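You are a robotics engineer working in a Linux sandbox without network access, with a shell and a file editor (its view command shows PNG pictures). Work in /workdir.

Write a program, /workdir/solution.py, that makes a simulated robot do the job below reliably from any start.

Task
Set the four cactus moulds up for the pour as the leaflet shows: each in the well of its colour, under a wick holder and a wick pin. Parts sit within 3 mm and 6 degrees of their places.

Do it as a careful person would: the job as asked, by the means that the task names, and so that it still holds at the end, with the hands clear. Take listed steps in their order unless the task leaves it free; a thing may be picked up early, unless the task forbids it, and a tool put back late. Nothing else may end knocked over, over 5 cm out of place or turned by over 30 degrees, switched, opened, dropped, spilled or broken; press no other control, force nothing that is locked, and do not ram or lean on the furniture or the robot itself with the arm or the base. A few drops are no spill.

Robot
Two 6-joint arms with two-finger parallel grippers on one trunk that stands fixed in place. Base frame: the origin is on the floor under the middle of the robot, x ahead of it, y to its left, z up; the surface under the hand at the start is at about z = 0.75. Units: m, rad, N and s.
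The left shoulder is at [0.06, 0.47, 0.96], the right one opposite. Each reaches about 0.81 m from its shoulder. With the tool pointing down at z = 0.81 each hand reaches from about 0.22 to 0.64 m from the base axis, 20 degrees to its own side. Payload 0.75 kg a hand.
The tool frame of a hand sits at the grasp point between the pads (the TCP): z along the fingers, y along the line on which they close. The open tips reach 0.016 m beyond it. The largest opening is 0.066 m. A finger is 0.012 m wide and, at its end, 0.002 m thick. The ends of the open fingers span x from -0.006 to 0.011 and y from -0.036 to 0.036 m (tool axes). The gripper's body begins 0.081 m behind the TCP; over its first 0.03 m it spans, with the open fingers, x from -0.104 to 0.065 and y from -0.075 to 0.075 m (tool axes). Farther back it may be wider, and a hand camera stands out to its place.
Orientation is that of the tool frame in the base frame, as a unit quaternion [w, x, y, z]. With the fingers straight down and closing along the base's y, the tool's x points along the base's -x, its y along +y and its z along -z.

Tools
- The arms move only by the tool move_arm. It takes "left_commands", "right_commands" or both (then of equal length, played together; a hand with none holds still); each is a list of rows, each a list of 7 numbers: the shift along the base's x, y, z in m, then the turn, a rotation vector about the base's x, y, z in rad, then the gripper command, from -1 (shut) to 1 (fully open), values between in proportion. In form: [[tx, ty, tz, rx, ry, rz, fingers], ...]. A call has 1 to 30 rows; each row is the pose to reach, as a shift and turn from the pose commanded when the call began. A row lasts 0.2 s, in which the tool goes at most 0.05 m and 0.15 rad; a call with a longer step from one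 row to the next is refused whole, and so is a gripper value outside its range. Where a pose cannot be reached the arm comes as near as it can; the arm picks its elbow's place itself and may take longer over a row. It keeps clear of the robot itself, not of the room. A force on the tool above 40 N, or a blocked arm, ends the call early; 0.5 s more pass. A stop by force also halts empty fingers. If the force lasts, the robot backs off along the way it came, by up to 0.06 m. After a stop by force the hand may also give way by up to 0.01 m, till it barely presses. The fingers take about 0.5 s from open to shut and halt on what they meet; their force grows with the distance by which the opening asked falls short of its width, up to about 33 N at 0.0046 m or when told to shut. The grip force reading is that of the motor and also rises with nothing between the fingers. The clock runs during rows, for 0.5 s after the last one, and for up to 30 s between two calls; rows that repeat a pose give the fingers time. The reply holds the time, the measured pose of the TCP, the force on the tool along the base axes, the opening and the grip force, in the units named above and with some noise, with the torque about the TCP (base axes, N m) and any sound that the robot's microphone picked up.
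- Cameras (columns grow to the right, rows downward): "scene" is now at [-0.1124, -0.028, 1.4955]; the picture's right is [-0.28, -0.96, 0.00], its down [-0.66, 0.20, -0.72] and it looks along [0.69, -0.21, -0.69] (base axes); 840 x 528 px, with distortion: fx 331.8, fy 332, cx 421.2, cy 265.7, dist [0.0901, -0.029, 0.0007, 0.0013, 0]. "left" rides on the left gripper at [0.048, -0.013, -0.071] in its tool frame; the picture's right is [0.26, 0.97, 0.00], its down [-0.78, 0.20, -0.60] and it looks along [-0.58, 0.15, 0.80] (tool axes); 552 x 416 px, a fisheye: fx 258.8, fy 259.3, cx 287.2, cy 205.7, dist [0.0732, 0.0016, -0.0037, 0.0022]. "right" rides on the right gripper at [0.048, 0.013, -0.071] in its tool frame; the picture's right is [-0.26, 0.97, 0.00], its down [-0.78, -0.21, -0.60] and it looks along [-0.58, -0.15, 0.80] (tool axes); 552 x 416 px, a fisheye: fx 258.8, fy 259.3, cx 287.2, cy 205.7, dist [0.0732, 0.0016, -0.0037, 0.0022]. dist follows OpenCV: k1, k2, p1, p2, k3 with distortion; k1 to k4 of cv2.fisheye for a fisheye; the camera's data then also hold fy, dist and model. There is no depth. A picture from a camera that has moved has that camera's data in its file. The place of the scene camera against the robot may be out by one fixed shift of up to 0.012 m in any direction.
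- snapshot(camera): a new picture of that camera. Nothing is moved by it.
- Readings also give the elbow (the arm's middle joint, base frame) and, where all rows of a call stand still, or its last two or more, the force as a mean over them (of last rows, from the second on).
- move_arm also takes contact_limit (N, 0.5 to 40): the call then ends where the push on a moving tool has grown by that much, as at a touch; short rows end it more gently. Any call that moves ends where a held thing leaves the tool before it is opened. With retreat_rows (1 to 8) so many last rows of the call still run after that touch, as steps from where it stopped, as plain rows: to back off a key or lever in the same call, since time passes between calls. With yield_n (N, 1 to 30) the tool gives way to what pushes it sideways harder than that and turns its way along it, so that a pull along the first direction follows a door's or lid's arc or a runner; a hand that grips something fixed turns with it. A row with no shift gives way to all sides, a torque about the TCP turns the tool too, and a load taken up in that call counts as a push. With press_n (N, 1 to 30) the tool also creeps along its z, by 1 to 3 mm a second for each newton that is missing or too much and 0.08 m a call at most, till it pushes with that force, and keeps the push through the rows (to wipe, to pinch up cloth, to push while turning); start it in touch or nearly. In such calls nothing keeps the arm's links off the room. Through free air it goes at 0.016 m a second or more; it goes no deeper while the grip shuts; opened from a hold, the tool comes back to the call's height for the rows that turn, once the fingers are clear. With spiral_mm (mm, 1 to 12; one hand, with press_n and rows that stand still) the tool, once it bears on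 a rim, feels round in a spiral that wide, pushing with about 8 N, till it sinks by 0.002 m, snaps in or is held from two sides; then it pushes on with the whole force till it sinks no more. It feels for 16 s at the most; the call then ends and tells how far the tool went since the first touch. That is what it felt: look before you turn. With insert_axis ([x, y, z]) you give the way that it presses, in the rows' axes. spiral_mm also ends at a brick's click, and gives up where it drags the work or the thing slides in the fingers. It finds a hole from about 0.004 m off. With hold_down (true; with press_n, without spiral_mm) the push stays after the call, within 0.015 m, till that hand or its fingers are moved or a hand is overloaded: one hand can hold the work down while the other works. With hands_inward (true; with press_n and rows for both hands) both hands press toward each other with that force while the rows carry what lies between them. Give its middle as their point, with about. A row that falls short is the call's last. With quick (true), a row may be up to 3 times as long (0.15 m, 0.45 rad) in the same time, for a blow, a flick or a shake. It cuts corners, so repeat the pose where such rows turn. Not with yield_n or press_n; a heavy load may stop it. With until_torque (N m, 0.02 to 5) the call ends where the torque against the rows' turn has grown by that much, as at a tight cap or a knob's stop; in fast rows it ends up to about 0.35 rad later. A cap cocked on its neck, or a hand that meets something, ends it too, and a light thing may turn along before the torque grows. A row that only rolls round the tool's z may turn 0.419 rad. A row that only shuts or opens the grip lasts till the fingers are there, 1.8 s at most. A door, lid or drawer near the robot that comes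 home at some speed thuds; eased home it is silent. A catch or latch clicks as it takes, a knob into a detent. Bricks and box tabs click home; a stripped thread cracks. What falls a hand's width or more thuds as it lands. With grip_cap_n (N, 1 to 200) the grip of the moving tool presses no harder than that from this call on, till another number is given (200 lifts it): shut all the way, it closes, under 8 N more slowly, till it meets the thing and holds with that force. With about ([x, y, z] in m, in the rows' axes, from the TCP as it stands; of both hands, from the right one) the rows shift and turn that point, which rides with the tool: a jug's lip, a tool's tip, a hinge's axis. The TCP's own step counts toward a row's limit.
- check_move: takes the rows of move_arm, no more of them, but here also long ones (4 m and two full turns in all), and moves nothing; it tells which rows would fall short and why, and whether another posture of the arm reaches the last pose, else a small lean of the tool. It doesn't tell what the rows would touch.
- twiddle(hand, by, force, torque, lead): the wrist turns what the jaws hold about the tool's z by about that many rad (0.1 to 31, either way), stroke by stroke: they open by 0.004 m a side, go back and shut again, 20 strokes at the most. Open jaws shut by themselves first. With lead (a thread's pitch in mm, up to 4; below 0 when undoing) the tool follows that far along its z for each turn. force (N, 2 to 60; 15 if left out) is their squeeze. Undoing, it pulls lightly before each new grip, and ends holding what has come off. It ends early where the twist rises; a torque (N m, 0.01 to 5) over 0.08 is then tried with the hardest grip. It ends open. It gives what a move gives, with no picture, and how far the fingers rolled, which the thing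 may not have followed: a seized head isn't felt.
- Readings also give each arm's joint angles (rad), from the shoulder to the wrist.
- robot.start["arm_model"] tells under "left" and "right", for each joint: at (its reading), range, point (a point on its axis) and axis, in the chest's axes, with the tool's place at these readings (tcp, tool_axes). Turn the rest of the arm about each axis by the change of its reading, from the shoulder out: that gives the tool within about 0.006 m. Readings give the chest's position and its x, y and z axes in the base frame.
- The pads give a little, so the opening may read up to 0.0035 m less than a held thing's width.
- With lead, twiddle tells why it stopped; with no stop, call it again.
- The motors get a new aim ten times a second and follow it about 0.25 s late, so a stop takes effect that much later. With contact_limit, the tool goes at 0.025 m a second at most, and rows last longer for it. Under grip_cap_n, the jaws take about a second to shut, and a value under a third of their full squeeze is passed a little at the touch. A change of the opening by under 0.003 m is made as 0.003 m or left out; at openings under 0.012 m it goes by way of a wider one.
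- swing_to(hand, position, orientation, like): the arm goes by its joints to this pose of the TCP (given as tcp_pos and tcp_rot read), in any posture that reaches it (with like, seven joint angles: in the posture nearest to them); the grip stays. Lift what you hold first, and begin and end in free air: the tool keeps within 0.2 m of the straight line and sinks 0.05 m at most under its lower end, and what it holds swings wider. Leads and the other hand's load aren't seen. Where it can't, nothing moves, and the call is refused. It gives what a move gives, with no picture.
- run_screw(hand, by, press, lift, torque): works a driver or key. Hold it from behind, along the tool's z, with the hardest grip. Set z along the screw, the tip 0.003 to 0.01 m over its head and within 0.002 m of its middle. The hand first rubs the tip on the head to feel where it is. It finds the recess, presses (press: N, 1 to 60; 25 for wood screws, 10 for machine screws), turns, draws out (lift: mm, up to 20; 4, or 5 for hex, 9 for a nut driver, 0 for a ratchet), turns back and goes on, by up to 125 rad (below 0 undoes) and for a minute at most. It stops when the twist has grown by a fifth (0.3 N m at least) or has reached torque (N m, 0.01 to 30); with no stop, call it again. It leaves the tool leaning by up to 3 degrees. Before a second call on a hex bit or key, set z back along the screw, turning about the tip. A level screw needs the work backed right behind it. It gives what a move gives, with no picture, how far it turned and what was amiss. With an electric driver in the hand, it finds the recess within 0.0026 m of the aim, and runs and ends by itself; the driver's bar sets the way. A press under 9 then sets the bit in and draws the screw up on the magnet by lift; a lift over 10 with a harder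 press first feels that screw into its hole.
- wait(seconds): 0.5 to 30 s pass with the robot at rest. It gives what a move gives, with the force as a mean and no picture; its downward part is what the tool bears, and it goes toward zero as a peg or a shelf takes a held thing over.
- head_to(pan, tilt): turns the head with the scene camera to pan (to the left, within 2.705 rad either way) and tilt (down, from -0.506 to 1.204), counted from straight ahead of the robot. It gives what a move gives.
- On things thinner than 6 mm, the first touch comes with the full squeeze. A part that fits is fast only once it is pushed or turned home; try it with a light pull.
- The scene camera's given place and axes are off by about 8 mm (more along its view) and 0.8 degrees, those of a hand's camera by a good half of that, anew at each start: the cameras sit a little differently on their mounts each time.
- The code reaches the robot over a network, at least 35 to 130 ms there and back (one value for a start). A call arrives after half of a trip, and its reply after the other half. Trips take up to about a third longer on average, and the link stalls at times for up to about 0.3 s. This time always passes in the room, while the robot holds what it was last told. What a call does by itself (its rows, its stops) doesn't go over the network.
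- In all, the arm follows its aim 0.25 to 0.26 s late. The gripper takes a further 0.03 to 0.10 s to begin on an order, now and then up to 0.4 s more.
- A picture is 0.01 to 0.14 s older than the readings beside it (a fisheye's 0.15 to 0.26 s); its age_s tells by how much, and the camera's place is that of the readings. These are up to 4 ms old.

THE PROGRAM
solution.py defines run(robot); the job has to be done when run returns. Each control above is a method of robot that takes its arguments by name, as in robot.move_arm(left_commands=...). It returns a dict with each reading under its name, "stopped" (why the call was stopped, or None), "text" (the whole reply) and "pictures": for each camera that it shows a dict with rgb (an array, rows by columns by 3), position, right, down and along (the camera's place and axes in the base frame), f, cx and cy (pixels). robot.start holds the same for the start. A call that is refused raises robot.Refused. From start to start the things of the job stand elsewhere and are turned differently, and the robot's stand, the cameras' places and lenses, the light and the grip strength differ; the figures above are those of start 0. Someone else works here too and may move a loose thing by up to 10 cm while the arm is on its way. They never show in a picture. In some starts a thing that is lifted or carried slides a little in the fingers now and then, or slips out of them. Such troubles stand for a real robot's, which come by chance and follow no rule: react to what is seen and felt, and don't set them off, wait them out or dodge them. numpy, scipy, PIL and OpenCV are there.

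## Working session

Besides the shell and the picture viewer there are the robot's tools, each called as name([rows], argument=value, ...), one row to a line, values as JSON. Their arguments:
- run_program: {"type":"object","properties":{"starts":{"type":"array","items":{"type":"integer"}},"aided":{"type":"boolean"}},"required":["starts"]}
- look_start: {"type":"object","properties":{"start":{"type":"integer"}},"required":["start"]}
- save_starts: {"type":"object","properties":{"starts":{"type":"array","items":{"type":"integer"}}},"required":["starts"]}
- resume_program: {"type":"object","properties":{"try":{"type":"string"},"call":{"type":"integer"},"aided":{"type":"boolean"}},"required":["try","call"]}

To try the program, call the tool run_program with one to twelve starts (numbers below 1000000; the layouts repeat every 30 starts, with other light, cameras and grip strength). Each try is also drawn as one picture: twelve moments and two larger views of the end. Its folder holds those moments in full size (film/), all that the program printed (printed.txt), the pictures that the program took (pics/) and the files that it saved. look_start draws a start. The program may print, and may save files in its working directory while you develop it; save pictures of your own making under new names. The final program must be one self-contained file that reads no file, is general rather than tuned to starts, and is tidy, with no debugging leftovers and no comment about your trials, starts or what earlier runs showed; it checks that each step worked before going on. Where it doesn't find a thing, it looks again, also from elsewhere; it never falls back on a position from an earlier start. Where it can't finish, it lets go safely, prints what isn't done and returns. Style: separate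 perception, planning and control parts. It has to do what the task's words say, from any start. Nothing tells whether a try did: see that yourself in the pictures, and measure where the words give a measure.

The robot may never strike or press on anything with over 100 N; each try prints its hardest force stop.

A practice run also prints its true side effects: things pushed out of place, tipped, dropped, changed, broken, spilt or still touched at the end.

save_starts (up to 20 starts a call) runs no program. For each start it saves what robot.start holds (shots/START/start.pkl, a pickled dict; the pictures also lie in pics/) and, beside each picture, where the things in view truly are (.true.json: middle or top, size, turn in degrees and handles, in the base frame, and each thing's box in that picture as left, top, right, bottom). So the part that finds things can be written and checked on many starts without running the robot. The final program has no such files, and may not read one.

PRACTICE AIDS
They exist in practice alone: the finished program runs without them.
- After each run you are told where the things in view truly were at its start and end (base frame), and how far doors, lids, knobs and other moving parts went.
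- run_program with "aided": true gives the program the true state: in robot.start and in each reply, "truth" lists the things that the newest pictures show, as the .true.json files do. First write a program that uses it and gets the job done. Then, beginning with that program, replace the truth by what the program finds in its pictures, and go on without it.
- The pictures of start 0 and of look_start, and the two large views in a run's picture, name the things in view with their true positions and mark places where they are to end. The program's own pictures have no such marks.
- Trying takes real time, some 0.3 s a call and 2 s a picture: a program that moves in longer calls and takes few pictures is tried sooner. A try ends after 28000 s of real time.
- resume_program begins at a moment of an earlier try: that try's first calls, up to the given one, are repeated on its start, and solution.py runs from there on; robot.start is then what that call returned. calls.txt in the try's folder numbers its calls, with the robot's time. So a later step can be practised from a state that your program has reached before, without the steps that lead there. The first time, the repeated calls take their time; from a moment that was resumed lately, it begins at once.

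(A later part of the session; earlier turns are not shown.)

```bash
cd /workdir; cat src/45_planning* src/50_control*
```

```text
DOWN = np.diag([-1.0, 1.0, -1.0])
HAND = np.vstack([filled(box_corners((-19.5 * MM, 0), 84.5 * MM, 75 * MM, -81 * MM, -81 * MM), (15, 13, 1)),
                  filled(box_corners((-19.5 * MM, 0), 84.5 * MM, 75 * MM, -171 * MM, -81 * MM), (2, 13, 7)),
                  filled(box_corners((48 * MM, 0), 12 * MM, 25 * MM, -85 * MM, -68 * MM), (2, 5, 2))])
TRUNK = [box_corners((0, 0), 0.19, 0.62, TABLE, 0.835)] + [box_corners((0.06, y), 0.11, 0.11, TABLE, 1.0) for y in (-0.47, 0.47)]
CLUTTER = [box_corners((0.42, 0), 0.275, 0.9, 0, 0.1), box_corners((0.55, 0), 0.2, 0.9, 0, 0.5)]    # behind the board

# spots: where on the part it is pinched, in mm; last_spots: where else, if it is hemmed in; sinks: how far the fingertips
# may pass that spot; grip: force in newtons; entry: height over its seat at which it first meets it; gap: height over its
# seat at which it is let go; play: how well it has to be lined up, before it enters and just after; detour: cost of
# putting it down for another grasp; turning: cost of putting it down turned about its axis
Handling = namedtuple("Handling", "spots last_spots sinks grip entry gap play detour turning")
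HANDLING = {
    Mould: Handling(spots=[(0, 0, 30)], last_spots=[], sinks=(9 * MM,), grip=12,
                    entry=14.4 * MM, gap=0.7 * MM, play=(1.2 * MM, 1.2 * MM), detour=1.5, turning=6),
    Holder: Handling(spots=[(0, 0, 2.5), (-12, 0, 2.5)], last_spots=[(x, 0, 2.5) for x in (-25, 25, -45, 45)],
                     sinks=(5.3 * MM, 2.2 * MM), grip=20, entry=11 * MM, gap=2 * MM, play=(0.9 * MM, 3 * MM), detour=3, turning=1.5),
    Pin: Handling(spots=[(0, 0, 52)], last_spots=[(0, 0, z) for z in (27, 17, 7)], sinks=(5.5 * MM,), grip=15,
                  entry=44 * MM, gap=2 * MM, play=(1.2 * MM, 3 * MM), detour=3, turning=1.5),
}
APPROACH_ROOM, RELEASE_ROOM = 15 * MM, 7 * MM       # how much wider than the part the fingers open
TIGHT_ROOM = 6 * MM                                 # the same, for a part that is hemmed in
CARRY_HEIGHT = TABLE + 0.1                          # of a part's foot, at the most


def room(scene, but=None):
    """The relief of all that a hand has to keep clear of."""
    return Relief(pieces_of(scene.placed(but, ghosts=True)) + TRUNK + [transform(scene.board.at, piece) for piece in CLUTTER])


def lift_needed(relief, tools, width, margin=0.0, load=None):
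    """How far each tool pose has to rise for the hand, and what it holds, to be clear by margin."""
    depths = [relief.depth(tools, Fingers(width).skin(), 2 * MM + margin), relief.depth(tools, HAND, 8 * MM + margin) + 5 * MM]
    if load:
        depths.append(relief.depth(tools, np.vstack(pieces_of([load])), 2 * MM + margin))
    return np.max(depths, 0) + margin


def strain(arm, tools, relief, width, rise):
    """How awkward each tool pose is for this arm; infinite where it is not clear, or out of reach even when risen."""
    joints, stretch = arm.calibration.postures(tools)
    risen = arm.calibration.postures(pose(None, Z * rise) @ tools)[1]
    limits = arm.calibration.kinematics.limits
    possible = np.all((joints > limits[:, 0] + 0.15) & (joints < limits[:, 1] - 0.15), 1) & (np.maximum(stretch, risen) < 0.982)
    possible &= (joints[:, 2] < 2.7) & (np.abs(joints[:, 3]) < 1.7) & (joints[:, 4] > 0.3) & (tools[:, 2, 2] < -0.5)
    if possible.any():
        possible[possible] = lift_needed(relief, tools[possible], width) < 0.5 * MM
    lean = np.arctan2(-tools[:, 2, 0], -tools[:, 2, 2])
    cost = ((lean - 8 * DEG) / (25 * DEG)) ** 2 + (joints[:, 3] / 1.2) ** 2 + (joints[:, 5] / 4) ** 2
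    cost += (np.maximum(stretch - 0.88, 0) / 0.08) ** 2 + (np.maximum(0.7 - joints[:, 4], 0) / 0.4) ** 2
    return np.where(possible, cost, np.inf)


def upright(at):
    return at[2, 2] > np.cos(25 * DEG)


def turns(shape, at, closing=Y):
    """Turns about its own axis that a part at this pose may as well be thought to have.

    Those of a lying part bring this direction in it, on which the fingers close, to the level.
    """
    if abs(at[2, 2]) > 0.7 or isinstance(shape, Holder):
        return np.array([spin(2 * np.pi * k / shape.SYMMETRY) for k in range(shape.SYMMETRY)])
    level = heading(at[2]) + np.pi / 2 - heading(closing)
    return np.array([spin(level), spin(level + np.pi)])


def holds(shape, fallen, tight):
    """Tool poses in the part's frame, the width between the fingers and a cost for each.

    The tool leans about the line on which it closes.  In a tight place it may also take a holder by an end,
    a lying pin by its shaft, and a lying part with one finger higher than the other.
    """
    handling, flat, found = HANDLING[type(shape)], isinstance(shape, Holder), []
    leans = np.arange(-180, 180, 7.5) if fallen else np.array([0, 8, 16, 22, 27, 31, 35, 40])
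    spots = handling.spots + (handling.last_spots if tight and (flat or fallen) else [])
    rolls = (0, -22 * DEG, 22 * DEG) if tight and fallen and not flat else (0,)
    for lean, spot, roll, sink in product(leans * DEG, spots, rolls, handling.sinks):
        R, depth, width, possible = turn(Z * roll) @ turn(-Y * lean) @ DOWN, sink, shape.WIDTH, True
        if flat:
            depth = (sink - Fingers.TIP_HALF_WIDTH * abs(np.sin(lean))) / np.cos(lean)
            possible = depth > -1 * MM and abs(lean) < 41 * DEG
        elif isinstance(shape, Pin):
            on_shaft = spot[2] * MM < Pin.SHAFT
            width = 6 * MM if on_shaft else width
            depth = sink - 2.5 * MM * abs(np.sin(2 * lean)) - (width + TIGHT_ROOM) / 2 * abs(np.sin(roll))
            possible = depth > 1 * MM and (abs(np.cos(lean)) < 0.55 or not on_shaft)
        if possible:
            found.append((pose(R, np.array(spot) * MM - R @ (Fingers.TIP - Z * depth)), width,
                          0.7 * (handling.sinks.index(sink) + spots.index(spot) + 2 * bool(roll))))
    return [np.array(column) for column in zip(*found)]


def free_places(scene, shape, relief, ways):
    """Poses on the board, well clear of other things, at which a part can be put down for a while."""
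    spots = flat_grid(scene.board.at, np.array(Board.HALF) - 50 * MM, 32 * MM)
    places = np.array([shifted(rest, spot) for way in ways for rest in way[::max(1, len(way) // 8)] for spot in spots]).reshape(-1, 4, 4)
    points = np.vstack(shape.pieces)
    clear = relief.depth(places, points, 22 * MM) < 1 * MM
    inside = np.abs(transform(inverse(scene.board.at), points @ places[:, :3, :3].transpose(0, 2, 1) + places[:, None, :3, 3]))
    return places[clear & np.all(inside[..., :2] < np.array(Board.HALF) - 15 * MM, (1, 2))]


# grasp: the tool's pose in the part's frame; width: of the part there; opening: of the fingers as they come to it;
# stop: where to put the part down for another grasp, or None
Leg = namedtuple("Leg", "arm grasp width opening stop")


def plan_leg(scene, arms, part, goal, tight=False):
    """The first leg of the easiest way to bring a part to the goal pose, or None."""
    shape, relief, fallen = part.shape, room(scene, part), not upright(part.at)
    handling, (grasps, widths, grasp_costs) = HANDLING[type(shape)], holds(shape, fallen, tight)
    spare, keeps_turn = TIGHT_ROOM if tight else APPROACH_ROOM, isinstance(shape, Mould) and not (fallen or tight)
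    if keeps_turn:      # its turns count as so many holds, and a hold lasts for the whole leg
        grasps = (turns(shape, goal)[:, None] @ grasps).reshape(-1, 4, 4)
        widths, grasp_costs = np.resize(widths, len(grasps)), np.resize(grasp_costs, len(grasps))

    def rated(at, spare):
        """The strain of each arm, turn and hold for a part at this pose, with the fingers so much wider than it."""
        options = turns(shape, at)[:1 if keeps_turn else None]
        costs = np.empty((len(arms), len(options), len(grasps)))
        for (k, arm), width in product(enumerate(arms), set(widths)):
            tools = (at @ options[:, None] @ grasps[widths == width]).reshape(-1, 4, 4)
            costs[k][:, widths == width] = strain(arm, tools, relief, width + spare, CARRY_HEIGHT - at[2, 3]).reshape(len(options), -1)
        return costs + grasp_costs

    first = rated(part.at, spare)
    stops, setting = [None], [rated(shifted(goal, Z * handling.gap), RELEASE_ROOM)]
    taking, detours = [np.full_like(setting[0], np.inf)], [0]
    if np.isfinite(first.min()) and (first.min(1) + setting[0].min(1)).min() > 3 + handling.detour:
        for stop in free_places(scene, shape, relief, [way for way in rests(shape)[:2] if fallen or upright(way[0])]):
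            stops.append(stop)
            taking.append(rated(stop, APPROACH_ROOM))
            setting.append(rated(shifted(stop, Z * 4 * MM), APPROACH_ROOM) if isinstance(shape, Holder) else taking[-1])
            detours.append(handling.detour + sum(np.linalg.norm(stop[:3, 3] - end[:3, 3]) for end in (part.at, goal)))
    take, put = (np.array([costs.min(1) for costs in table]) for table in (taking, setting))
    between = np.array([(costs + put).min((1, 2)) for costs in take]) + detours
    onward = np.r_[0, between[1:, 0]]
    onward = np.minimum(onward, (between + onward).min(1))
    total = (first.min(1) + put).min((1, 2)) + detours + onward
    if not np.isfinite(total.min()):
        return None if tight else plan_leg(scene, arms, part, goal, True)
    last = setting[total.argmin()]
    turned = last.min(1, keepdims=True) + handling.turning
    costs = first + (np.minimum(last, turned) if last.shape == first.shape else turned)
    arm, option, hold = np.unravel_index(costs.argmin(), costs.shape)
    return Leg(arms[arm], turns(shape, part.at)[option] @ grasps[hold], widths[hold], widths[hold] + spare, stops[total.argmin()])


def plan_placing(scene, arm, places, entry):
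    """The place, the turn of the held part there and the gap to let it go at that suit the hold the arm has; or None."""
    shape, relief, handling = arm.load.shape, room(scene), HANDLING[type(arm.load.shape)]
    highest = min(entry - 3.5 * MM, 10 * MM) if entry else 14 * MM
    options = [(at, option, gap) for at in places for option in turns(shape, at, arm.load.at[1])
               for gap in np.arange(handling.gap, highest, 1.5 * MM)]
    if not options:
        return None
    tools = np.array([shifted(at @ option, Z * (gap + 0.5 * MM)) for at, option, gap in options]) @ inverse(arm.load.at)
    costs = strain(arm, tools, relief, shape.WIDTH + RELEASE_ROOM, CARRY_HEIGHT - places[0][2, 3])
    costs += [handling.turning * (option[0, 0] < 0.999) + gap / MM for _, option, gap in options]
    return options[costs.argmin()] if np.isfinite(costs).any() else None


def plan_view(scene, arm, point, distance, unlike=()):
    """A tool pose from which the hand's camera sees this point well, but not as from these other places; and its strain."""
    mount = arm.calibration.mount[:3, 3]
    aim = mount + distance * unit(np.array([-0.25, 0, 1]))
    rotations = [turn(Z * angle * DEG) @ turn(-Y * lean * DEG) @ DOWN for angle in range(-90, 91, 15) for lean in range(-24, 50, 8)]
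    tools = np.array([pose(R, point - R @ aim) for R in rotations])
    costs = strain(arm, pose(None, -Z * 0.04) @ tools, room(scene), Fingers.WIDEST, 0.09)
    eyes = tools[:, :3, :3] @ mount + tools[:, :3, 3]
    if not hidden(point[None], point + Z, scene.placed())[0]:
        costs += 5 * hidden(eyes, point, scene.placed())
    for other in unlike:
        costs += (np.maximum(32 * DEG - np.arccos(np.clip(unit(eyes - point) @ unit(other - point), -1, 1)), 0) / (6 * DEG)) ** 2
    return tools[costs.argmin()], costs.min()


def within_reach(arm, tool):
    """This tool pose, drawn level towards the shoulder as far as the arm needs."""
    kinematics = arm.calibration.kinematics
    inward = unit((kinematics.shoulder - transform(tool, kinematics.wrist)) * [1, 1, 0])
    tools = np.array([shifted(tool, inward * way) for way in np.arange(0, 0.1, 2 * MM)])
    return tools[np.argmax(arm.calibration.postures(tools)[1] < 0.985)]


def clearance(scene, arm, joints):
    """The margin to keep on the way to this posture; wider while the arm is little known or something is lost."""
    return 14 * MM + 1.5 * np.sqrt(np.linalg.eigvalsh(arm.calibration.tool_doubt(joints)[3:, 3:])[-1]) + 30 * MM * bool(scene.lost)


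def plan_rise(scene, arm, least):
    """The pose straight above the tool at which it is clear of everything, and at least so much higher."""
    lift = lift_needed(room(scene), arm.tool[None], arm.width, clearance(scene, arm, arm.joints), arm.load)[0]
    return within_reach(arm, shifted(arm.tool, Z * max(lift, least)))


def plan_route(scene, arm, goal):
    """Three runs of tool poses to the goal: straight up, across over everything, and straight down."""
    calibration, start = arm.calibration, arm.tool
    end = calibration.postures(goal[None])[0][0]
    shares = np.linspace(0, 1, 41)
    tools = np.array([pose(calibration.tool(arm.joints + share * (end - arm.joints))[:3, :3],
                           start[:3, 3] + share * (goal - start)[:3, 3]) for share in shares])
    lift = lift_needed(room(scene), tools, arm.width, clearance(scene, arm, end), arm.load)
    height = np.max(tools[:, 2, 3] + lift, where=lift > 0, initial=0)
    tools[:, 2, 3] = np.linspace(max(start[2, 3], height), max(goal[2, 3], height), len(tools))
    tools = [within_reach(arm, tool) for tool in tools]
    return tools[:1], tools, [within_reach(arm, goal)]


# ============================================================================= control

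class Mishap(Exception):
    """A step didn't go as it should."""


class Load(Body):
    """A held part, at its pose in the tool frame.  bias takes that pose to the one at which it fits a picture best."""

    def __init__(self, part, at, width):
        shape = part.shape
        if isinstance(shape, Mould):
            shape = shape.squeezed(at[1, :3], width + 1 * MM)
        elif isinstance(shape, Pin):
            shape = Pin(held=True)
        super().__init__(shape, at, spread(0.7, 0.7) if isinstance(shape, Pin) else spread([1.5, 1.5, 4], 1.5))
        self.part, self.origin, self.width, self.bias, self.tries = part, part.at, width, np.eye(4), 0


class Softness:
    """How far an arm's joints come to rest from their commands.

    Each joint sags under the arm's weight and stops short by its friction, against the way it last went.
    A Kalman filter corrects both from where each free move ends.
    """
    SAG = np.array([[0, 0, 0], [21, 9, 1], [0, 7, 2], [0, 0, 0], [0, 0, 6], [0, 0, 0]]) * 1e-3     # per lever
    FRICTION, FRICTION_PER_SAG = np.array([2.7, 4, 4, 3, 3, 3.5]) * 1e-3, 0.45
    DOUBT = np.array([1, 4, 3, 2, 2, 1, 0.7, 2, 2, 1, 1.5, 1.5]) * 1e-3
    SCATTER = spread(0.2, 0.6)

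    def __init__(self, kinematics):
        self.kinematics = kinematics
        self.way = np.zeros(6)
        self.correction, self.doubt = np.zeros(12), np.diag(self.DOUBT ** 2)

    def moved(self, change):
        self.way += (np.sign(change) - self.way) * (1 - np.exp(-np.abs(change) / 3e-3))
        self.doubt += np.diag(self.DOUBT ** 2) * np.linalg.norm(change[:3]) * np.repeat([0.5, 0.2], 6)

    def command(self, joints):
        """The command that brings the arm to rest at these joints."""
        sag = self.SAG @ self.kinematics.levers(joints)
        friction = self.FRICTION + self.FRICTION_PER_SAG * np.abs(sag) + self.correction[6:]
        return joints - sag - self.correction[:6] + friction * self.way

    def learn(self, asked, reached):
        slope = np.hstack([np.eye(6), -np.diag(self.way)])
        to_joints = np.linalg.pinv(self.kinematics.forward(reached)[1], 1e-3)
        noise = to_joints @ self.SCATTER @ to_joints.T + np.diag((0.7e-3 + self.FRICTION * (1 - self.way ** 2)) ** 2)
        self.doubt += np.diag(self.DOUBT ** 2) * 0.01
        gain = self.doubt @ slope.T @ np.linalg.inv(slope @ self.doubt @ slope.T + noise)
        self.correction += gain @ np.clip(reached - asked, -0.03, 0.03)
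        self.doubt -= gain @ slope @ self.doubt


class Arm:
    """Drives one soft arm so that its tool truly comes to the pose asked."""
    ROW = {False: (25 * MM, 0.08), True: (4 * MM, 0.03)}    # the longest row of a brisk and of a gentle move

    def __init__(self, robot, side):
        self.robot, self.side = robot, side
        start = robot.start
        self.kinematics = Kinematics(start["arm_model"][side], pose(np.array(start["chest axes"]).T, start["chest position"]))
        self.aim = self.read_pose(start)
        self.calibration = Calibration(self.kinematics, inverse(self.aim) @ View(start["pictures"][side]).read)
        self.softness = Softness(self.kinematics)
        self.joints, self.fingers, self.load = self.kinematics.home, 1.0, None
        self.take(start)

    @property
    def tool(self):
        return self.calibration.tool(self.joints)

    @property
    def dropped(self):
        return self.load is not None and self.width < self.load.width - 8 * MM

    def read_pose(self, reply):
        w, x, y, z = reply[self.side + "_tcp_rot"]
        return pose(Rotation.from_quat([x, y, z, w]).as_matrix(), reply[self.side + "_tcp_pos"])

    def take(self, reply):
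        rough = np.array(reply[self.side + "_joint angles"])[Kinematics.USED]
        joints = self.kinematics.solve(self.read_pose(reply), rough)
        joints = rough if joints is None else joints
        self.calibration.moved(joints - self.joints)
        self.joints, self.width = joints, reply[self.side + "_gripper_width"]

    def send(self, aims, **options):
        """Plays commanded poses, a row each."""
        for first in range(0, len(aims), 30):
            some = aims[first:first + 30]
            rows = [[*(T - self.aim)[:3, 3], *turn_vector(T[:3, :3] @ self.aim[:3, :3].T), self.fingers] for T in some]
            reply = self.robot.move_arm(**{self.side + "_commands": np.array(rows).tolist()}, **options)
            self.take(reply)
            self.aim = some[-1]
            if reply["stopped"]:
                self.aim = self.read_pose(reply)
                self.take(self.robot.wait(seconds=1.5))         # time for fingers that have lost their part to shut
                raise Mishap(f"the {self.side} arm stopped: {reply['stopped']}")
            if self.dropped:
                raise Mishap(f"the {self.side} hand has lost its part")

    def follow(self, tools, gently=False, free=True):
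        """Takes the tool through these true poses.  free: it is not expected to touch anything."""
        tools = [self.tool] + list(tools)
        changes = np.array([change_between(A, B) for A, B in zip(tools, tools[1:])])
        step, angle = self.ROW[gently]
        lengths = np.maximum(np.linalg.norm(changes[:, 3:], axis=1) / step, np.linalg.norm(changes[:, :3], axis=1) / angle) + 1e-6
        ends = np.cumsum(lengths)
        count = int(1.25 * ends[-1]) + 2
        joints, aims = self.joints, []
        for share in np.arange(1, count + 1) / count:
            done = ends[-1] * (share - 0.6 * np.sin(2 * np.pi * share) / (2 * np.pi))
            k = min(np.searchsorted(ends, done), len(ends) - 1)
            before, joints = joints, self.calibration.joints(nudged(tools[k], changes[k] * (1 + (done - ends[k]) / lengths[k])), joints)
            if joints is None:
                raise Mishap(f"a pose is out of the {self.side} arm's reach")
            self.softness.moved(joints - before)
            aims.append(self.kinematics.forward(self.softness.command(joints))[0])
        self.send(self.evened(aims) + aims[-1:] * 2, **({"contact_limit": 30} if gently else {}))
        if free:
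            self.softness.learn(joints, self.joints)

    def evened(self, aims):
        """These commanded poses, with more put in where a step would be too long for a row."""
        rows = []
        for A, B in zip([self.aim] + aims, aims):
            change = change_between(A, B)
            count = int(max(np.linalg.norm(change[3:]) / 0.045, np.linalg.norm(change[:3]) / 0.135)) + 1
            rows += [nudged(A, change * (k + 1) / count) for k in range(count)]
        return rows

    def move(self, tool, gently=False, free=True):
        self.follow([tool], gently, free)

    def open(self, width):
        self.fingers = float(np.clip(2 * width / Fingers.WIDEST - 1, -1, 1))
        self.send([self.aim] * 3)

    def shut(self, force):
        self.fingers = -1.0
        self.send([self.aim] * 6, grip_cap_n=force)

    def swing(self, aim):
        """Swings through free air to a pose as the robot reads it; this also makes the commanded pose known."""
        x, y, z, w = Rotation.from_matrix(aim[:3, :3]).as_quat()
        like = np.insert(self.kinematics.postures(aim[None])[0][0], 2, 0)
        reply = self.robot.swing_to(hand=self.side, position=aim[:3, 3].tolist(), orientation=[w, x, y, z], like=like.tolist())
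        self.take(reply)
        self.aim = self.read_pose(reply) if reply["stopped"] else aim
```

```bash
cd /workdir; cat dev/drops.py; python3 dev/drops.py 025_start55
```

```text
# lists events round lost parts, with the truth of whatever is out of its usual places
exec(open('/workdir/dev/an.py').read().split('\nif __name__')[0])
def odd(C,n,S):
    while n>0 and not C[n]['reply'].get('truth'): n-=1
    out=[]
    for t in C[n]['reply'].get('truth',[]):
        k={'cactus mould':'M','wick holder':'H','wick pin':'P'}.get(' '.join(t['name'].split()[-2:]))
        if not k or t['name']=='cactus mould': continue
        c=(np.array(t['centre'])-S)*1e3
        home=[(0,y,z) for y in(-120,-40,40,120) for z in(28,51,40)]+[(0,-210-40*i,14.5) for i in range(4)]+[(-130,-170-50*i,33) for i in range(4)]+[(x,y,20) for x in(0,-100) for y in(217,305)]
        if np.linalg.norm(home-c,axis=1).min()>3.5 or t['tilt']>3: out.append(k+f1(c)+'t%d y%d'%(t['tilt'],t['yaw']))
    return ' '.join(out)
def standS(C): return np.array([*[t for c in C.values() for t in c['reply'].get('truth',[]) if t['name']=='mould stand'][0]['centre'][:2],.759])
if __name__=='__main__':
    d,L=load(sys.argv[1]); C=calls(L); S=standS(C); n0,n1=(list(map(int,sys.argv[2:]))+[0,1e9][len(sys.argv)-2:])[:2]; last=None
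    for e in L:
        n=e.get('n',0)
        if e['ev'] in('look','survey') and e.get('bodies') and e['bodies'][1][0] is not None: ST=e['bodies'][1][0]
        if not max(n0,7)<=n<=n1: continue
        if e['ev']=='mishap': print(n,'MISHAP',e['text'][-300:])
        elif e['ev']=='find':
            s=''
            if e['found']:
                T=inverse(ST)@e['at'][0]; s=f1(transform(T,[0,0,SH[e['part']].HEIGHT/2])*1e3)+'t%d z%d x%d'%(angle_between(T[:3,2],Z)/DEG,heading(T[:3,2])/DEG,heading(T[:3,0])/DEG)
            o=odd(C,n,S); print(n,'  find',NAMES[e['part']],s or '-','| '+o if o!=last else ''); last=o
        elif e['ev']=='hints': print(n,'  hints',NAMES[e['part']],C[n]['kw'].get('camera'),*[f1(transform(inverse(ST),p)*1e3).replace('.0','') for p in np.round(e.get('points',[]),3)])
        elif e['ev']=='pick': print(e['n0'],'pick',NAMES[e['part']],e['side'],'tilt %d'%(angle_between(e['at'][:3,2],Z)/DEG),'lean %d'%(np.arccos(-(e['at']@e['grasp'])[2,2])/DEG))
        elif e['ev']=='place': print(e['n0'],'place',f1((inverse(ST)@e['goal'])[:3,3]*1e3),'tilt %d'%(angle_between(e['goal'][:3,2],Z)/DEG))
        elif e['ev'] in('calibrate','set_down','inspect'): print(e['n0'],'#',e['ev'])
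6 # calibrate
11 pick Mpu right tilt 0 lean 15
26 place [0.0 -120.0 8.0] tilt 0
61 pick Mye right tilt 0 lean 21
66 MISHAP a part isn't where it was
74   hints Mye right [-55.7 241.5 20.1]
85   find Mye [-55.6 241.8 20.1]t0 z-15 x1 | M[-55.0 242.0 20.0]t0 y-89
85 pick Mye right tilt 0 lean 21
99 place [0.0 -40.0 8.0] tilt 0
114 pick Mbl right tilt 0 lean 27
127 place [0.0 40.0 8.0] tilt 0
182 pick Mpi left tilt 0 lean 15
197 # set_down
197 place [-141.2 201.5 -0.0] tilt 0
206 pick Mpi right tilt 0 lean 15
224 place [0.0 120.0 8.0] tilt 0
239 pick H1 right tilt 0 lean 16
252 place [0.0 120.0 49.0] tilt 0
266 pick H2 right tilt 0 lean 7
278 place [0.0 40.0 49.0] tilt 0
298 pick H0 right tilt 0 lean 8
309 place [0.1 -40.0 49.0] tilt 0
317 MISHAP the right arm stopped: DROP Holder
324   hints H0 right [-0.3 -40 50.9]
330   find H0 [0.0 -40.3 52.0]t1 z-105 x0 | 
330 pick H3 right tilt 0 lean 8
344 place [0.1 -120.0 49.0] tilt 0
357 pick P2 right tilt 0 lean 15
367 place [-0.3 119.8 10.3] tilt 0
371 MISHAP the right arm stopped: DROP Pin
378   hints P2 right [21.5 -2.2 28.8] [-2.3 -106.2 55.9] [17.7 -98.2 55.9]
387   find P2 [-0.9 -3.1 29.0]t90 z1 x-91 | P[-2.0 -3.0 29.0]t90 y91
387 pick P2 right tilt 89 lean 15
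398 # set_down
398 place [-140.7 -10.4 6.9] tilt 90
401 MISHAP the right arm stopped: DROP Pin
404 # set_down
404 place [-108.4 86.1 6.8] tilt 90
414 MISHAP a part isn't where it was
422   hints P2 right [-38.7 21.8 28.8] [-50.7 53.8 61.8] [-14.7 53.9 61.7]
431   find P2 [-52.4 4.6 29.1]t90 z39 x-50 | P[-52.0 5.0 29.0]t90 y128
431 pick P2 right tilt 89 lean 7
443 # set_down
443 place [-140.8 -9.7 6.8] tilt 90
447 MISHAP the right arm stopped: DROP Pin
450 # set_down
450 place [-146.0 101.0 6.8] tilt 90
458 MISHAP the part has come to sit too badly in the fingers
461 # set_down
461 place [-140.4 28.8 6.8] tilt 90
473 MISHAP a part isn't where it was
482   hints P2 right [-142.4 40.6 6.9] [-10.3 25.1 55.7] [57.5 77.3 28.6]
488   find P2 [-130.9 20.6 6.8]t89 z120 x30 | P[-130.0 21.0 7.0]t90 y-150
488 pick P2 right tilt 90 lean 52
498 place [-0.3 119.8 10.3] tilt 0
502 MISHAP the right arm stopped: DROP Pin
510   hints P2 right [-82.3 41.5 6.8] [-6.1 -106.4 55.7] [-6.2 29.6 61.7]
519   find P2 [-79.1 18.7 6.8]t90 z95 x5 | P[-78.0 19.0 7.0]t90 y-175
519 pick P2 right tilt 90 lean 14
531 # set_down
531 place [-140.7 -10.4 6.8] tilt 90
540 MISHAP a part isn't where it was
548   hints P2 right [-126.7 41.8 6.8] [57.3 106 28.5] [57.3 74 28.5]
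557   find P2 [-131.7 17.8 6.8]t90 z82 x-7 | P[-131.0 19.0 7.0]t90 y-8
557 pick P2 right tilt 90 lean 7
568 # set_down
568 place [-141.0 -9.8 6.8] tilt 90
577 pick P2 right tilt 90 lean 37
590 place [-0.3 119.8 10.3] tilt 0
594 MISHAP the right arm stopped: DROP Pin
601   hints P2 right [-38.7 50.5 61.6] [-6.4 -105.4 55.6] [-66.8 74.5 6.7]
608   find P2 [-54.9 88.3 27.7]t134 z-119 x-52 | P[-55.0 91.0 22.0]t126 y116
608 pick P2 right tilt 134 lean 22
613 MISHAP a part isn't where it was
620   hints P2 right [-6.3 -105.4 55.5] [-66.6 74.6 6.6] [-34.5 50.6 61.6]
626   find P2 - 
636   find P2 [-56.9 88.6 21.4]t131 z-112 x-34 
636 pick P2 right tilt 131 lean 26
648 # set_down
648 place [-104.4 69.8 6.5] tilt 90
654 MISHAP the right camera doesn't show the kit where it should be
657 # set_down
657 place [-104.0 80.0 6.5] tilt 90
672 pick P2 right tilt 90 lean 7
682 # set_down
682 place [-103.7 70.9 6.5] tilt 90
691 pick P2 right tilt 90 lean 52
701 place [0.3 40.3 10.3] tilt 0
716 pick P0 right tilt 0 lean 7
727 place [-0.0 -40.2 10.5] tilt 0
741 pick P3 right tilt 0 lean 8
751 place [-0.2 -120.5 10.4] tilt 0
764 # inspect
764 # set_down
```

```bash
cd /workdir; cat dev/an.py; cat dev/hook.py; cat dev/x3.py
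```

```text
import os
exec(open('/workdir/dev/lib.py').read())
NAMES=['board','stand','Mpu','Mye','Mbl','Mpi','H0','H1','H2','H3','P0','P1','P2','P3']
def rundir(a): return sorted(glob.glob(f'/workdir/runs/{a}*'))[0]
def load(a):
    d=rundir(a); L=pickle.load(open(d+'/log.pkl','rb')); return d,L
def shapes():
    s=Scene(); return [b.shape for b in [s.board,s.stand]+s.parts]
SH=shapes()
def calls(L): return {e['n']:e for e in L if e['ev']=='call'}
def viewof(d,C,n):
    while C[n]['name']!='snapshot': n-=1
    c=C[n]; F=sorted((f for f in glob.glob(d+'/pics/*.png') if '/000_' not in f),key=lambda f:int(f.split('/')[-1].split('_')[0])); ns=[k for k in sorted(C) if C[k]['name']=='snapshot']; f=F[ns.index(n)-len(ns)]
    return View(dict(c['reply']['pic'],rgb=cv2.imread(f)[...,::-1]))
def heldshape(e):
    s=SH[e['held']]
    return s.squeezed(e['load0'][0][1,:3],e['width']+.001) if isinstance(s,Mould) else s
def drawlook(d,C,e,scale=1.5):
    v=viewof(d,C,e['n']); cam=e['camera'] if e.get('camera') is not None else e['prior'][0]
    B=[Body(s,b[0]) for k,(s,b) in enumerate(zip(SH,e['bodies'])) if b[0] is not None and k not in e.get('lost',())]; tool=cam@inverse(e['mount'])
    if e['load']: B.append(Body(heldshape(e),tool@(e['bias'] if e.get('bias') is not None else np.eye(4))@e['load'][0]))
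    return overlay(v,cam,B,[Body(Fingers(e['width']),tool)],scale)
def f1(v): return '['+' '.join('%.1f'%x for x in np.ravel(v))+']'
def truthof(C,e,T):
    tr=C[e['n']]['reply'].get('truth')
    if not tr: return None
    S=[t for t in tr if t['name']=='mould stand'] or [t for c in C.values() for t in c['reply'].get('truth',[]) if t['name']=='mould stand']; S=np.array([*S[0]['centre'][:2],.759])
    sh=SH[e['held']]; m=transform(inverse(e['bodies'][1][0])@T,[0,0,sh.HEIGHT/2]); key={Mould:'cactus mould',Holder:'holder',Pin:'pin'}[type(sh)]
    c=[(np.linalg.norm(np.array(t['centre'])-S-m),k) for k,t in enumerate(tr) if t['name'].endswith(key)]
    if not c: return None
    t=tr[min(c)[1]]; return (m-(np.array(t['centre'])-S))*1e3,t['tilt']
def show(a,n0=0,n1=1e9):
    d,L=load(a); C=calls(L); goal=None
    for e in L:
        n=e.get('n0',e.get('n',0))
        if e['ev']=='look' and e.get('bodies'): ST=e['bodies'][1][0]
        if e['ev']=='place': goal=inverse(ST)@e['goal']
        if not n0<=n<=n1: continue
        ev=e['ev']
        if ev=='follow':
            if 'tool' not in e: print(n,'follow',e.get('error')); continue
            r=C[e['n']]['reply']; h=e['side']
            print(e['n'],' mv',h[0],'g' if e['gently'] else ' ','F' if e['free'] else ' ',f1((e['target']-e['start'])[:3,3]*1e3),'err',f1((e['tool']-e['target'])[:3,3]*1e3),'%.1f°'%(np.linalg.norm(change_between(e['tool'],e['target'])[:3])/DEG),'w %.1f'%(r[h+'_gripper_width']*1e3),'F',f1(r[h+'_force']))
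        elif ev=='look':
            if e.get('camera') is None: print(e['n'],'LOOK FAILED'); continue
            t0=e['prior'][0]@inverse(e['mount']); s=' '.join('%s:%d'%(k if k=='load' else NAMES[k],100*v) for k,v in e['shares'].items() if k in(0,1,'load') or v<0.6)
            x=''
            if e['load']:
                T=e['tool']@e['load'][0]; x='dload '+f1(change_between(e['load0'][0],e['load'][0])*SC)
                st=e['bodies'][1][0]; Tl=inverse(st)@T; x='dload '+f1(change_between(inverse(e['load0'][0]),inverse(e['load'][0]))*SC)
                if goal is not None: x+=' togoal '+f1((Tl-goal)[:3,3]*1e3)+' tilt %.1f'%(angle_between(T[:3,2],Z)/DEG)
                tr=truthof(C,e,T)
                if tr: x+=' E'+f1(tr[0])+' t%d'%tr[1]
            print(e['n'],'look',f1((e['tool']-t0)[:3,3]*1e3),'%.1f°'%(np.linalg.norm(change_between(e['tool'],t0)[:3])/DEG),s,x)
        elif ev=='call':
            if e['name'] not in('move_arm','snapshot') or e['reply'].get('stopped'): print(n,e['name'],e['reply'].get('stopped'))
            elif 'grip_cap_n' in e['kw']: h='left' if 'left_commands' in e['kw'] else 'right'; print(n,'shut w %.1f f %.1f'%(e['reply'][h+'_gripper_width']*1e3,e['reply'][h+'_gripper_force']))
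        elif ev=='mishap': print(n,'MISHAP',e['text'])
        elif ev=='advance': print('=====',e['seat']); goal=None
        elif ev=='pick': print('--- pick',NAMES[e['part']],e['side'],f1(e['at'][:3,3]*1e3),'lean %d'%(np.arccos(-(e['at']@e['grasp'])[2,2])/DEG))
        elif ev=='place': print('--- place',f1(goal[:3,3]*1e3))
        elif ev=='find' and n>6: print(n,'find',NAMES[e['part']],e.get('found'),e.get('found') and f1(e['at'][0][:3,3]*1e3)+f1(e['at'][0][:3,2]*10))
        elif ev=='accept':
            if abs(e['at'][0,3])<.02 and abs(e['at'][1,3])<.14: print(n,'accept',NAMES[e['part']],e['ok'],f1(e['at'][:3,3]*1e3),'tilt %.1f'%(angle_between(e['at'][:3,2],Z)/DEG))
        elif ev in('recover','inspect','search','survey','examine','calibrate','set_down'): print(n,'#',ev,e.get('ok',''))
        elif ev=='find_mount': print(n,'mount',e['ok'],f1(e['mount'][:3,3]*1e3))
def pics(a,ns,cols=2,scale=1.5,out='v/a.png',raw=False):
    d,L=load(a); C=calls(L); ims=[]
    for n in ns:
        e=[e for e in L if e['ev']=='look' and e['n']==n]
        ims.append(drawlook(d,C,e[0],scale) if e and not raw else dots(viewof(d,C,n),[],scale))
    mont(ims,'/workdir/'+out,cols,1,ns)
if __name__=='__main__':
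    a=sys.argv
    if a[1]=='show': show(a[2],*map(int,a[3:]))
    if a[1] in('pics','raw'): pics(a[2],list(map(int,a[5:])),int(a[3]),float(a[4]),raw=a[1]=='raw')


# ---- development hook
import pickle, time, traceback
_LOG = []
_run = run


class _Spy:
    def __init__(self, robot):
        self._robot, self.start, self.Refused, self.n, self.truth = robot, robot.start, robot.Refused, 0, None

    def __getattr__(self, name):
        f = getattr(self._robot, name)

        def call(**kw):
            r = f(**kw)
            self.n += 1
            e = {k: v for k, v in r.items() if k not in ("pictures", "arm_model")}
            if name == "snapshot":
                e["pic"] = {k: v for k, v in r["pictures"][kw["camera"]].items() if k != "rgb"}
            _LOG.append(dict(ev="call", n=self.n, name=name, kw=kw, reply=e))
            return r
        return call


def _state(b):
    return None if b is None else (None if b.at is None else b.at.copy(), None if b.doubt is None else b.doubt.copy())


def _wrap(cls, name, before=None, after=None):
    f = getattr(cls, name)

    def g(self, *a, **k):
        e = dict(ev=name, n0=_SPY.n)
        if before:
            e.update(before(self, *a, **k))
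        _LOG.append(e)
        t = time.process_time()
        try:
            r = f(self, *a, **k)
        except Exception as x:
            e["error"] = repr(x)
            if not isinstance(x, Mishap) and not hasattr(x, "noted"):
                x.noted = True
                _LOG.append(dict(ev="mishap", n=_SPY.n, text=traceback.format_exc()[-900:]))
            raise
        finally:
            e["n"], e["cpu"] = _SPY.n, time.process_time() - t
        if after:
            e.update(after(self, r, *a, **k))
        return r
    g.__name__ = name
    setattr(cls, name, g)


def _all(scene):
    return [scene.board, scene.stand] + scene.parts


def _scene(s):
    B = _all(s)
    return dict(bodies=[_state(b) for b in B], lost=[B.index(b) for b in s.lost], seated={(k.kind.__name__, k.colour): B.index(b) for k, b in s.seated.items()})


def _pre_look(self, arm, *a, **k):
    c = arm.calibration
    return dict(side=arm.side, joints=arm.joints.copy(), width=arm.width, mount=c.mount.copy(), prior=c.camera(arm.joints), bodies0=[_state(b) for b in _all(self.scene)],
                lost=[_all(self.scene).index(b) for b in self.scene.lost], load0=_state(arm.load), squash=arm.load and getattr(arm.load.shape, 'points', None), held=_all(self.scene).index(arm.load.part) if arm.load else None)


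def _post_look(self, r, arm, *a, **k):
    B = _all(self.scene)
    return dict(camera=r and r.camera, tool=arm.tool, bodies=[_state(b) for b in B], load=_state(arm.load), cal=arm.calibration.state.copy(), bias=arm.load and arm.load.bias,
                shares=r and {(B.index(b) if b in B else "load"): s for b, s in r.shares.items()})


_wrap(Eyes, "look", _pre_look, _post_look)
_wrap(Arm, "follow", lambda s, tools, gently=False, free=True: dict(side=s.side, start=s.tool, target=list(tools)[-1], gently=gently, free=free, q0=s.joints.copy()),
      lambda s, r, *a, **k: dict(tool=s.tool, aim=s.aim.copy(), corr=s.softness.correction.copy(), drag=s.softness.way.copy(), q=s.joints.copy()))
_wrap(Job, "pick", lambda s, part, leg: dict(side=leg.arm.side, part=_all(s.scene).index(part), at=part.at.copy(), grasp=leg.grasp, opening=leg.opening))
_wrap(Job, "place", lambda s, arm, where, *a, **k: dict(side=arm.side, goal=where()))
_wrap(Job, "advance", lambda s, seat: dict(seat=(seat.kind.__name__, seat.colour)))
_wrap(Scene, "hints", lambda s, part, *a: dict(part=_all(s).index(part)), lambda s, r, *a: dict(points=r))
_wrap(Scene, "find", lambda s, part, *a, **k: dict(part=_all(s).index(part), state=_scene(s)), lambda s, r, part, *a, **k: dict(found=part not in s.lost, at=_state(part)))
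_wrap(Scene, "accept", lambda s, part: dict(part=_all(s).index(part), at=inverse(s.stand.at) @ part.at), lambda s, r, part: dict(ok=r))
_wrap(Job, "recover")
_wrap(Job, "prepare")
_wrap(Job, "set_down")
_wrap(Job, "park")
_wrap(Job, "examine", lambda s, part, point: dict(point=point))
_wrap(Job, "calibrate")
_wrap(Job, "inspect")
_wrap(Job, "search")
_wrap(Eyes, "survey", None, lambda s, r: dict(ok=r is not None, camera=r and r.camera, head=s.head, bodies=[_state(b) for b in _all(s.scene)]))
_wrap(Eyes, "find_mount", None, lambda s, r, arm, view: dict(ok=r, mount=arm.calibration.mount))
_mishap_init = Mishap.__init__


def _noted(self, *a):
    _LOG.append(dict(ev="mishap", n=_SPY.n, text=a[0]))
    _mishap_init(self, *a)


Mishap.__init__ = _noted


def run(robot):
    global _SPY
    _SPY = _Spy(robot)
    _LOG.append(dict(ev="start", truth=robot.start.get("truth"), model=robot.start["arm_model"]))
    t = time.process_time()
    import builtins
    said = []

    def short(*a):
        text = " ".join(map(str, a))
        said.append(text)
        if len(said) <= 14 or text.startswith("not done"):
            builtins.print(_SPY.n, text[:70].replace("the ", ""))
    globals()["print"] = short
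    try:
        _run(_SPY)
    except Exception:
        builtins.print(traceback.format_exc()[-600:])
    builtins.print("calls", _SPY.n, "cpu %.0f" % (time.process_time() - t), "mishaps", sum(e["ev"] == "mishap" for e in _LOG))
    pickle.dump(_LOG, open("log.pkl", "wb"))


# ---- experiment: injected drops
DROP = {Mould: 0.2, Holder: 0.3, Pin: 0.7}
MAXDROPS = 6


class _Dropper:
    def __init__(self, robot):
        self._r, self.start, self.Refused = robot, robot.start, robot.Refused
        self.rng = np.random.default_rng(int(abs(robot.start["right_tcp_pos"][0]) * 1e4 + abs(robot.start["left_force"][0]) * 1e3))
        self.load, self.left, self.drops = None, None, 0

    def __getattr__(self, name):
        return getattr(self._r, name)

    def move_arm(self, **kw):
        job, rng = self.job, self.rng
        if job.load is not self.load:
            self.load, self.left = job.load, None
            if job.load and self.drops < MAXDROPS and rng.random() < DROP[type(job.load.shape)]:
                self.left = int(rng.integers(*{Mould: (24, 46), Holder: (22, 44), Pin: (30, 46)}[type(job.load.shape)]))
        key = "left_commands" if "left_commands" in kw else "right_commands"
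        rows = np.array(kw[key])
        if self.left is None or not job.load or rows[0, 6] > -1:
            return self._r.move_arm(**kw)
        if self.left >= len(rows):
            self.left -= len(rows)
            return self._r.move_arm(**kw)
        rows = rows[:self.left + 3].copy()
        rows[self.left:, 6] = min(1, 2 * (job.busy.width + 0.014) / 0.066 - 1)
        self.left, self.drops = None, self.drops + 1
        reply = self._r.move_arm(**{key: rows.tolist()})
        aim = job.busy.aim
        aim = pose(turn(rows[-1, 3:6]) @ aim[:3, :3], aim[:3, 3] + rows[-1, :3])
        now = job.busy.read_pose(reply)
        row = [*(now - aim)[:3, 3], *turn_vector(now[:3, :3] @ aim[:3, :3].T), -1]
        reply = dict(self._r.move_arm(**{key: [row] * 6}))
        reply["stopped"] = "DROP " + type(job.load.shape).__name__
        return reply


def run(robot):
    robot = _Dropper(robot)
    robot.job = job = Job(robot)
    job.finish(job.work())
```

```bash
cd /workdir; python3 dev/an.py show 025_start55 398 420 | cut -c1-260
```

```text
398 # set_down 
--- place [-140.7 -10.4 6.9]
398 follow Mishap('the right arm stopped: DROP Pin')
401 wait None
401 MISHAP the right arm stopped: DROP Pin
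401 # recover 
402  mv r g   [0.0 0.0 0.0] err [0.5 0.0 2.1] 0.3° w 0.0 F [2.4 1.8 -0.6]
403 swing_to None
404 look [-0.6 -0.2 0.6] 0.1° board:100 stand:80 load:100 dload [-0.0 0.0 0.0 0.0 0.0 0.0] togoal [40.9 0.4 79.2] tilt 94.4 E[-31.2 10.0 54.8] t90
===== ('Pin', 'pink')
404 # set_down 
--- place [-108.4 86.1 6.8]
405  mv r   F [-12.8 96.7 -7.0] err [1.4 1.4 -0.2] 0.2° w 0.0 F [-2.1 -2.2 0.6]
406  mv r   F [-1.4 -1.4 -49.6] err [0.6 1.1 1.1] 0.3° w 0.0 F [-0.3 0.1 0.9]
407 look [-0.4 -0.6 0.4] 0.1° board:100 stand:82 load:100 dload [-0.0 0.0 0.0 0.0 0.0 0.0] togoal [-0.2 0.2 23.5] tilt 89.8 E[-56.7 111.3 1.4] t90
408  mv r g F [-0.3 -0.5 -12.5] err [-0.7 -0.5 -1.0] 0.2° w 0.0 F [0.1 1.2 1.3]
409 look [-0.1 -0.1 0.1] 0.0° stand:71 load:100 dload [-0.0 0.0 0.0 0.0 0.0 0.0] togoal [-1.1 -0.9 10.2] tilt 89.9 E[-57.7 110.2 -12.0] t90
410  mv r g   [0.8 0.7 -8.2] err [-1.0 -1.2 -0.4] 0.4° w 0.0 F [-3.1 -1.6 1.6]
411 look [-0.1 -0.0 -0.0] 0.0° stand:74 load:100 dload [-0.0 0.0 0.0 0.0 0.0 0.0] togoal [-1.6 -1.5 1.6] tilt 90.3 E[-58.1 109.5 -20.7] t90
413  mv r g F [0.0 0.0 30.0] err [0.1 -0.6 1.0] 0.4° w 21.0 F [1.2 0.5 -0.9]
414 look [-0.0 -0.1 0.4] 0.0° board:100 stand:72 P2:0 
414 MISHAP a part isn't where it was
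414 # recover 
415  mv r g   [0.0 0.0 56.9] err [-0.6 0.6 -2.7] 0.3° w 21.0 F [-0.2 0.9 -1.9]
416 swing_to None
418 look [-0.1 -0.2 0.4] 0.1° board:100 stand:82 
===== ('Pin', 'pink')
418 # search 
419  mv r   F [0.0 0.0 15.1] err [-0.1 0.8 -1.4] 0.2° w 66.1 F [0.4 0.2 -1.7]
420  mv r   F [-5.3 16.5 24.5] err [1.1 -0.7 -1.2] 0.2° w 66.1 F [-1.6 -2.1 0.7]
```

```bash
cd /workdir; python3 dev/an.py show 025_start55 386 402 | cut -c1-220; python3 dev/an.py show 025_start55 431 474 | cut -c1-220
```

```text
387 look [0.2 -0.7 0.1] 0.5° board:97 stand:86 
387 find P2 True [493.6 -225.9 788.2][10.0 0.3 0.0]
--- pick P2 right [493.6 -225.9 788.2] lean 15
388  mv r   F [-30.9 4.7 -18.3] err [-0.7 0.8 -0.5] 0.4° w 65.8 F [4.5 2.4 -0.8]
389  mv r   F [0.7 -0.8 -6.1] err [-0.7 0.1 -1.1] 0.1° w 65.8 F [-0.2 0.2 1.2]
391 look [-0.0 -0.6 -0.0] 0.1° board:100 stand:89 H0:56 
392  mv r   F [1.0 0.6 -25.8] err [0.1 0.2 0.2] 0.1° w 11.2 F [1.1 1.7 1.3]
393 look [0.3 0.0 -0.0] 0.1° board:90 stand:88 
394  mv r g F [-0.5 -0.1 -17.1] err [-0.3 0.6 -1.2] 0.3° w 11.2 F [0.0 -0.5 0.8]
395 look [-0.1 -0.1 0.1] 0.1° stand:73 
396 shut w 1.4 f 17.5
397  mv r g   [0.0 0.0 56.0] err [-0.7 1.4 0.2] 0.5° w 1.4 F [0.0 0.1 -3.0]
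398 look [0.1 0.0 0.2] 0.1° board:100 stand:87 load:100 dload [-0.0 0.0 0.0 0.0 0.0 0.0] togoal [-31.3 -122.6 75.1] tilt 90.2 E[0.3 0.2 -0.7] t89
398 # set_down 
--- place [-140.7 -10.4 6.9]
398 follow Mishap('the right arm stopped: DROP Pin')
401 wait None
401 MISHAP the right arm stopped: DROP Pin
401 # recover 
402  mv r g   [0.0 0.0 0.0] err [0.5 0.0 2.1] 0.3° w 0.0 F [2.4 1.8 -0.6]
431 find P2 True [449.0 -236.3 788.3][7.7 6.4 0.0]
--- pick P2 right [449.0 -236.3 788.3] lean 7
433  mv r   F [0.3 -11.7 -22.0] err [-1.2 0.0 0.2] 0.5° w 66.1 F [3.1 1.7 -0.7]
434  mv r   F [1.2 -0.0 -6.5] err [-0.5 -1.4 -0.8] 0.3° w 66.1 F [-0.2 0.3 0.8]
436 look [-0.3 -0.6 0.3] 0.1° stand:80 
437  mv r   F [0.5 2.6 -25.8] err [0.5 -0.6 0.5] 0.3° w 11.2 F [0.6 0.0 1.7]
438 look [0.1 -0.1 0.3] 0.1° stand:78 
439  mv r g F [-0.6 0.7 -17.8] err [0.0 -1.1 0.3] 0.2° w 11.2 F [1.5 -0.3 0.7]
440 look [0.2 0.0 -0.0] 0.0° stand:70 H0:57 P2:56 
441 shut w 1.4 f 17.2
442  mv r g   [0.0 0.0 56.0] err [0.6 1.0 -0.5] 0.2° w 1.4 F [-0.4 0.5 -2.1]
443 look [-0.1 -0.2 0.3] 0.1° stand:86 load:73 dload [0.0 -0.0 0.0 0.6 -0.1 0.1] togoal [33.5 -99.1 78.2] tilt 89.9 E[-0.5 -0.3 1.1] t88
443 # set_down 
--- place [-140.8 -9.7 6.8]
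444  mv r   F [-87.2 13.9 -3.2] err [-0.1 0.0 -1.6] 0.1° w 1.4 F [3.0 2.5 -1.2]
444 follow Mishap('the right arm stopped: DROP Pin')
447 wait None
447 MISHAP the right arm stopped: DROP Pin
447 # recover 
448  mv r g   [0.0 0.0 0.0] err [-0.3 -0.2 -0.1] 0.1° w 0.0 F [-0.1 -0.8 0.8]
449 swing_to None
450 look [-0.6 -0.5 0.4] 0.1° board:100 stand:71 load:65 dload [0.0 -8.7 0.1 -2.7 -0.1 -4.4] togoal [-2.1 -6.6 19.2] tilt 98.9 E[-5.1 -6.6 14.3] t90
===== ('Pin', 'pink')
450 # set_down 
--- place [-146.0 101.0 6.8]
451  mv r   F [0.0 0.0 4.8] err [0.1 0.3 0.8] 0.1° w 0.0 F [1.6 0.8 -2.8]
452  mv r   F [18.1 106.3 2.0] err [0.3 0.5 -0.9] 0.4° w 0.0 F [-2.3 -1.8 0.5]
453 look [0.1 -0.3 0.5] 0.1° board:100 stand:76 load:75 dload [-0.0 -35.2 -0.0 2.2 -0.0 15.9] togoal [3.4 2.8 55.8] tilt 125.1 E[12.6 101.3 38.3] t90
454  mv r g F [1.4 1.5 -26.5] err [-0.2 3.1 15.6] 15.3° w 0.0 F [0.2 0.6 0.2]
455 look [-0.1 -0.6 0.2] 0.2° board:100 stand:72 load:100 dload [0.0 0.0 -0.0 0.0 0.0 0.0] togoal [1.0 3.0 35.2] tilt 105.3 E[13.3 104.7 27.0] t90
456  mv r g   [0.3 -2.5 -24.8] err [-5.0 -4.6 10.3] 16.9° w 0.0 F [-4.8 -5.0 16.2]
457 look [-0.2 0.1 0.1] 0.2° board:100 stand:100 load:100 dload [0.0 0.0 -0.0 0.0 0.0 0.0] togoal [-3.7 -4.1 21.7] tilt 106.9 E[8.3 97.5 12.8] t90
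458  mv r g   [0.0 0.0 -5.7] err [0.1 0.2 5.7] 0.2° w 0.0 F [-0.1 -2.0 15.3]
458 MISHAP the part has come to sit too badly in the fingers
458 # recover 
459  mv r g   [0.0 0.0 14.3] err [-8.3 -7.9 -6.9] 2.8° w 0.0 F [2.2 2.2 -1.8]
460 swing_to None
461 look [-0.2 -0.4 0.2] 0.2° board:100 stand:100 load:100 dload [0.0 0.0 -0.0 0.0 0.0 0.0] togoal [-10.0 -10.9 31.8] tilt 108.4 E[1.9 90.5 22.1] t90
===== ('Pin', 'pink')
461 # set_down 
--- place [-140.4 28.8 6.8]
462  mv r   F [0.0 0.0 47.8] err [-4.2 -5.3 -11.4] 2.0° w 0.0 F [1.1 -1.3 -3.3]
464  mv r   F [-2.3 -109.3 11.4] err [-1.6 -2.2 -6.3] 1.3° w 0.0 F [-3.0 -3.9 0.8]
465  mv r   F [1.6 2.2 -41.2] err [1.6 1.8 -1.1] 0.5° w 0.0 F [-1.2 -0.9 1.8]
466 look [0.5 -0.6 1.0] 0.7° board:62 load:100 dload [0.0 0.0 -0.0 0.0 0.0 0.0] togoal [2.2 1.2 22.1] tilt 90.4 E[0.0 -20.0 21.7] t90
467  mv r g F [-2.1 -1.2 -3.3] err [-5.3 -6.7 -4.4] 1.7° w 0.0 F [1.2 1.4 0.4]
468 look [0.1 -0.4 0.1] 0.1° board:56 load:100 dload [0.0 0.0 -0.0 0.0 0.0 0.0] togoal [-5.1 -7.2 13.4] tilt 88.6 E[-7.2 -28.4 14.0] t90
469  mv r g F [5.2 7.2 -4.7] err [0.8 1.2 2.3] 0.6° w 0.0 F [-2.9 -2.9 6.4]
470 look [-0.1 0.2 0.1] 0.1° board:50 load:100 dload [0.0 0.0 -0.0 0.0 0.0 0.0] togoal [0.7 1.4 12.0] tilt 90.2 E[-4.4 -19.9 11.7] t90
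472  mv r g F [0.0 0.0 30.0] err [-2.1 -1.5 2.9] 0.3° w 21.0 F [3.5 3.2 -2.1]
473 look [-0.2 0.7 0.3] 0.1° board:73 stand:86 P2:1 
473 MISHAP a part isn't where it was
473 # recover 
474  mv r g   [0.0 0.0 59.2] err [-0.7 -0.0 1.5] 0.1° w 21.0 F [0.3 -0.1 -1.7]
```

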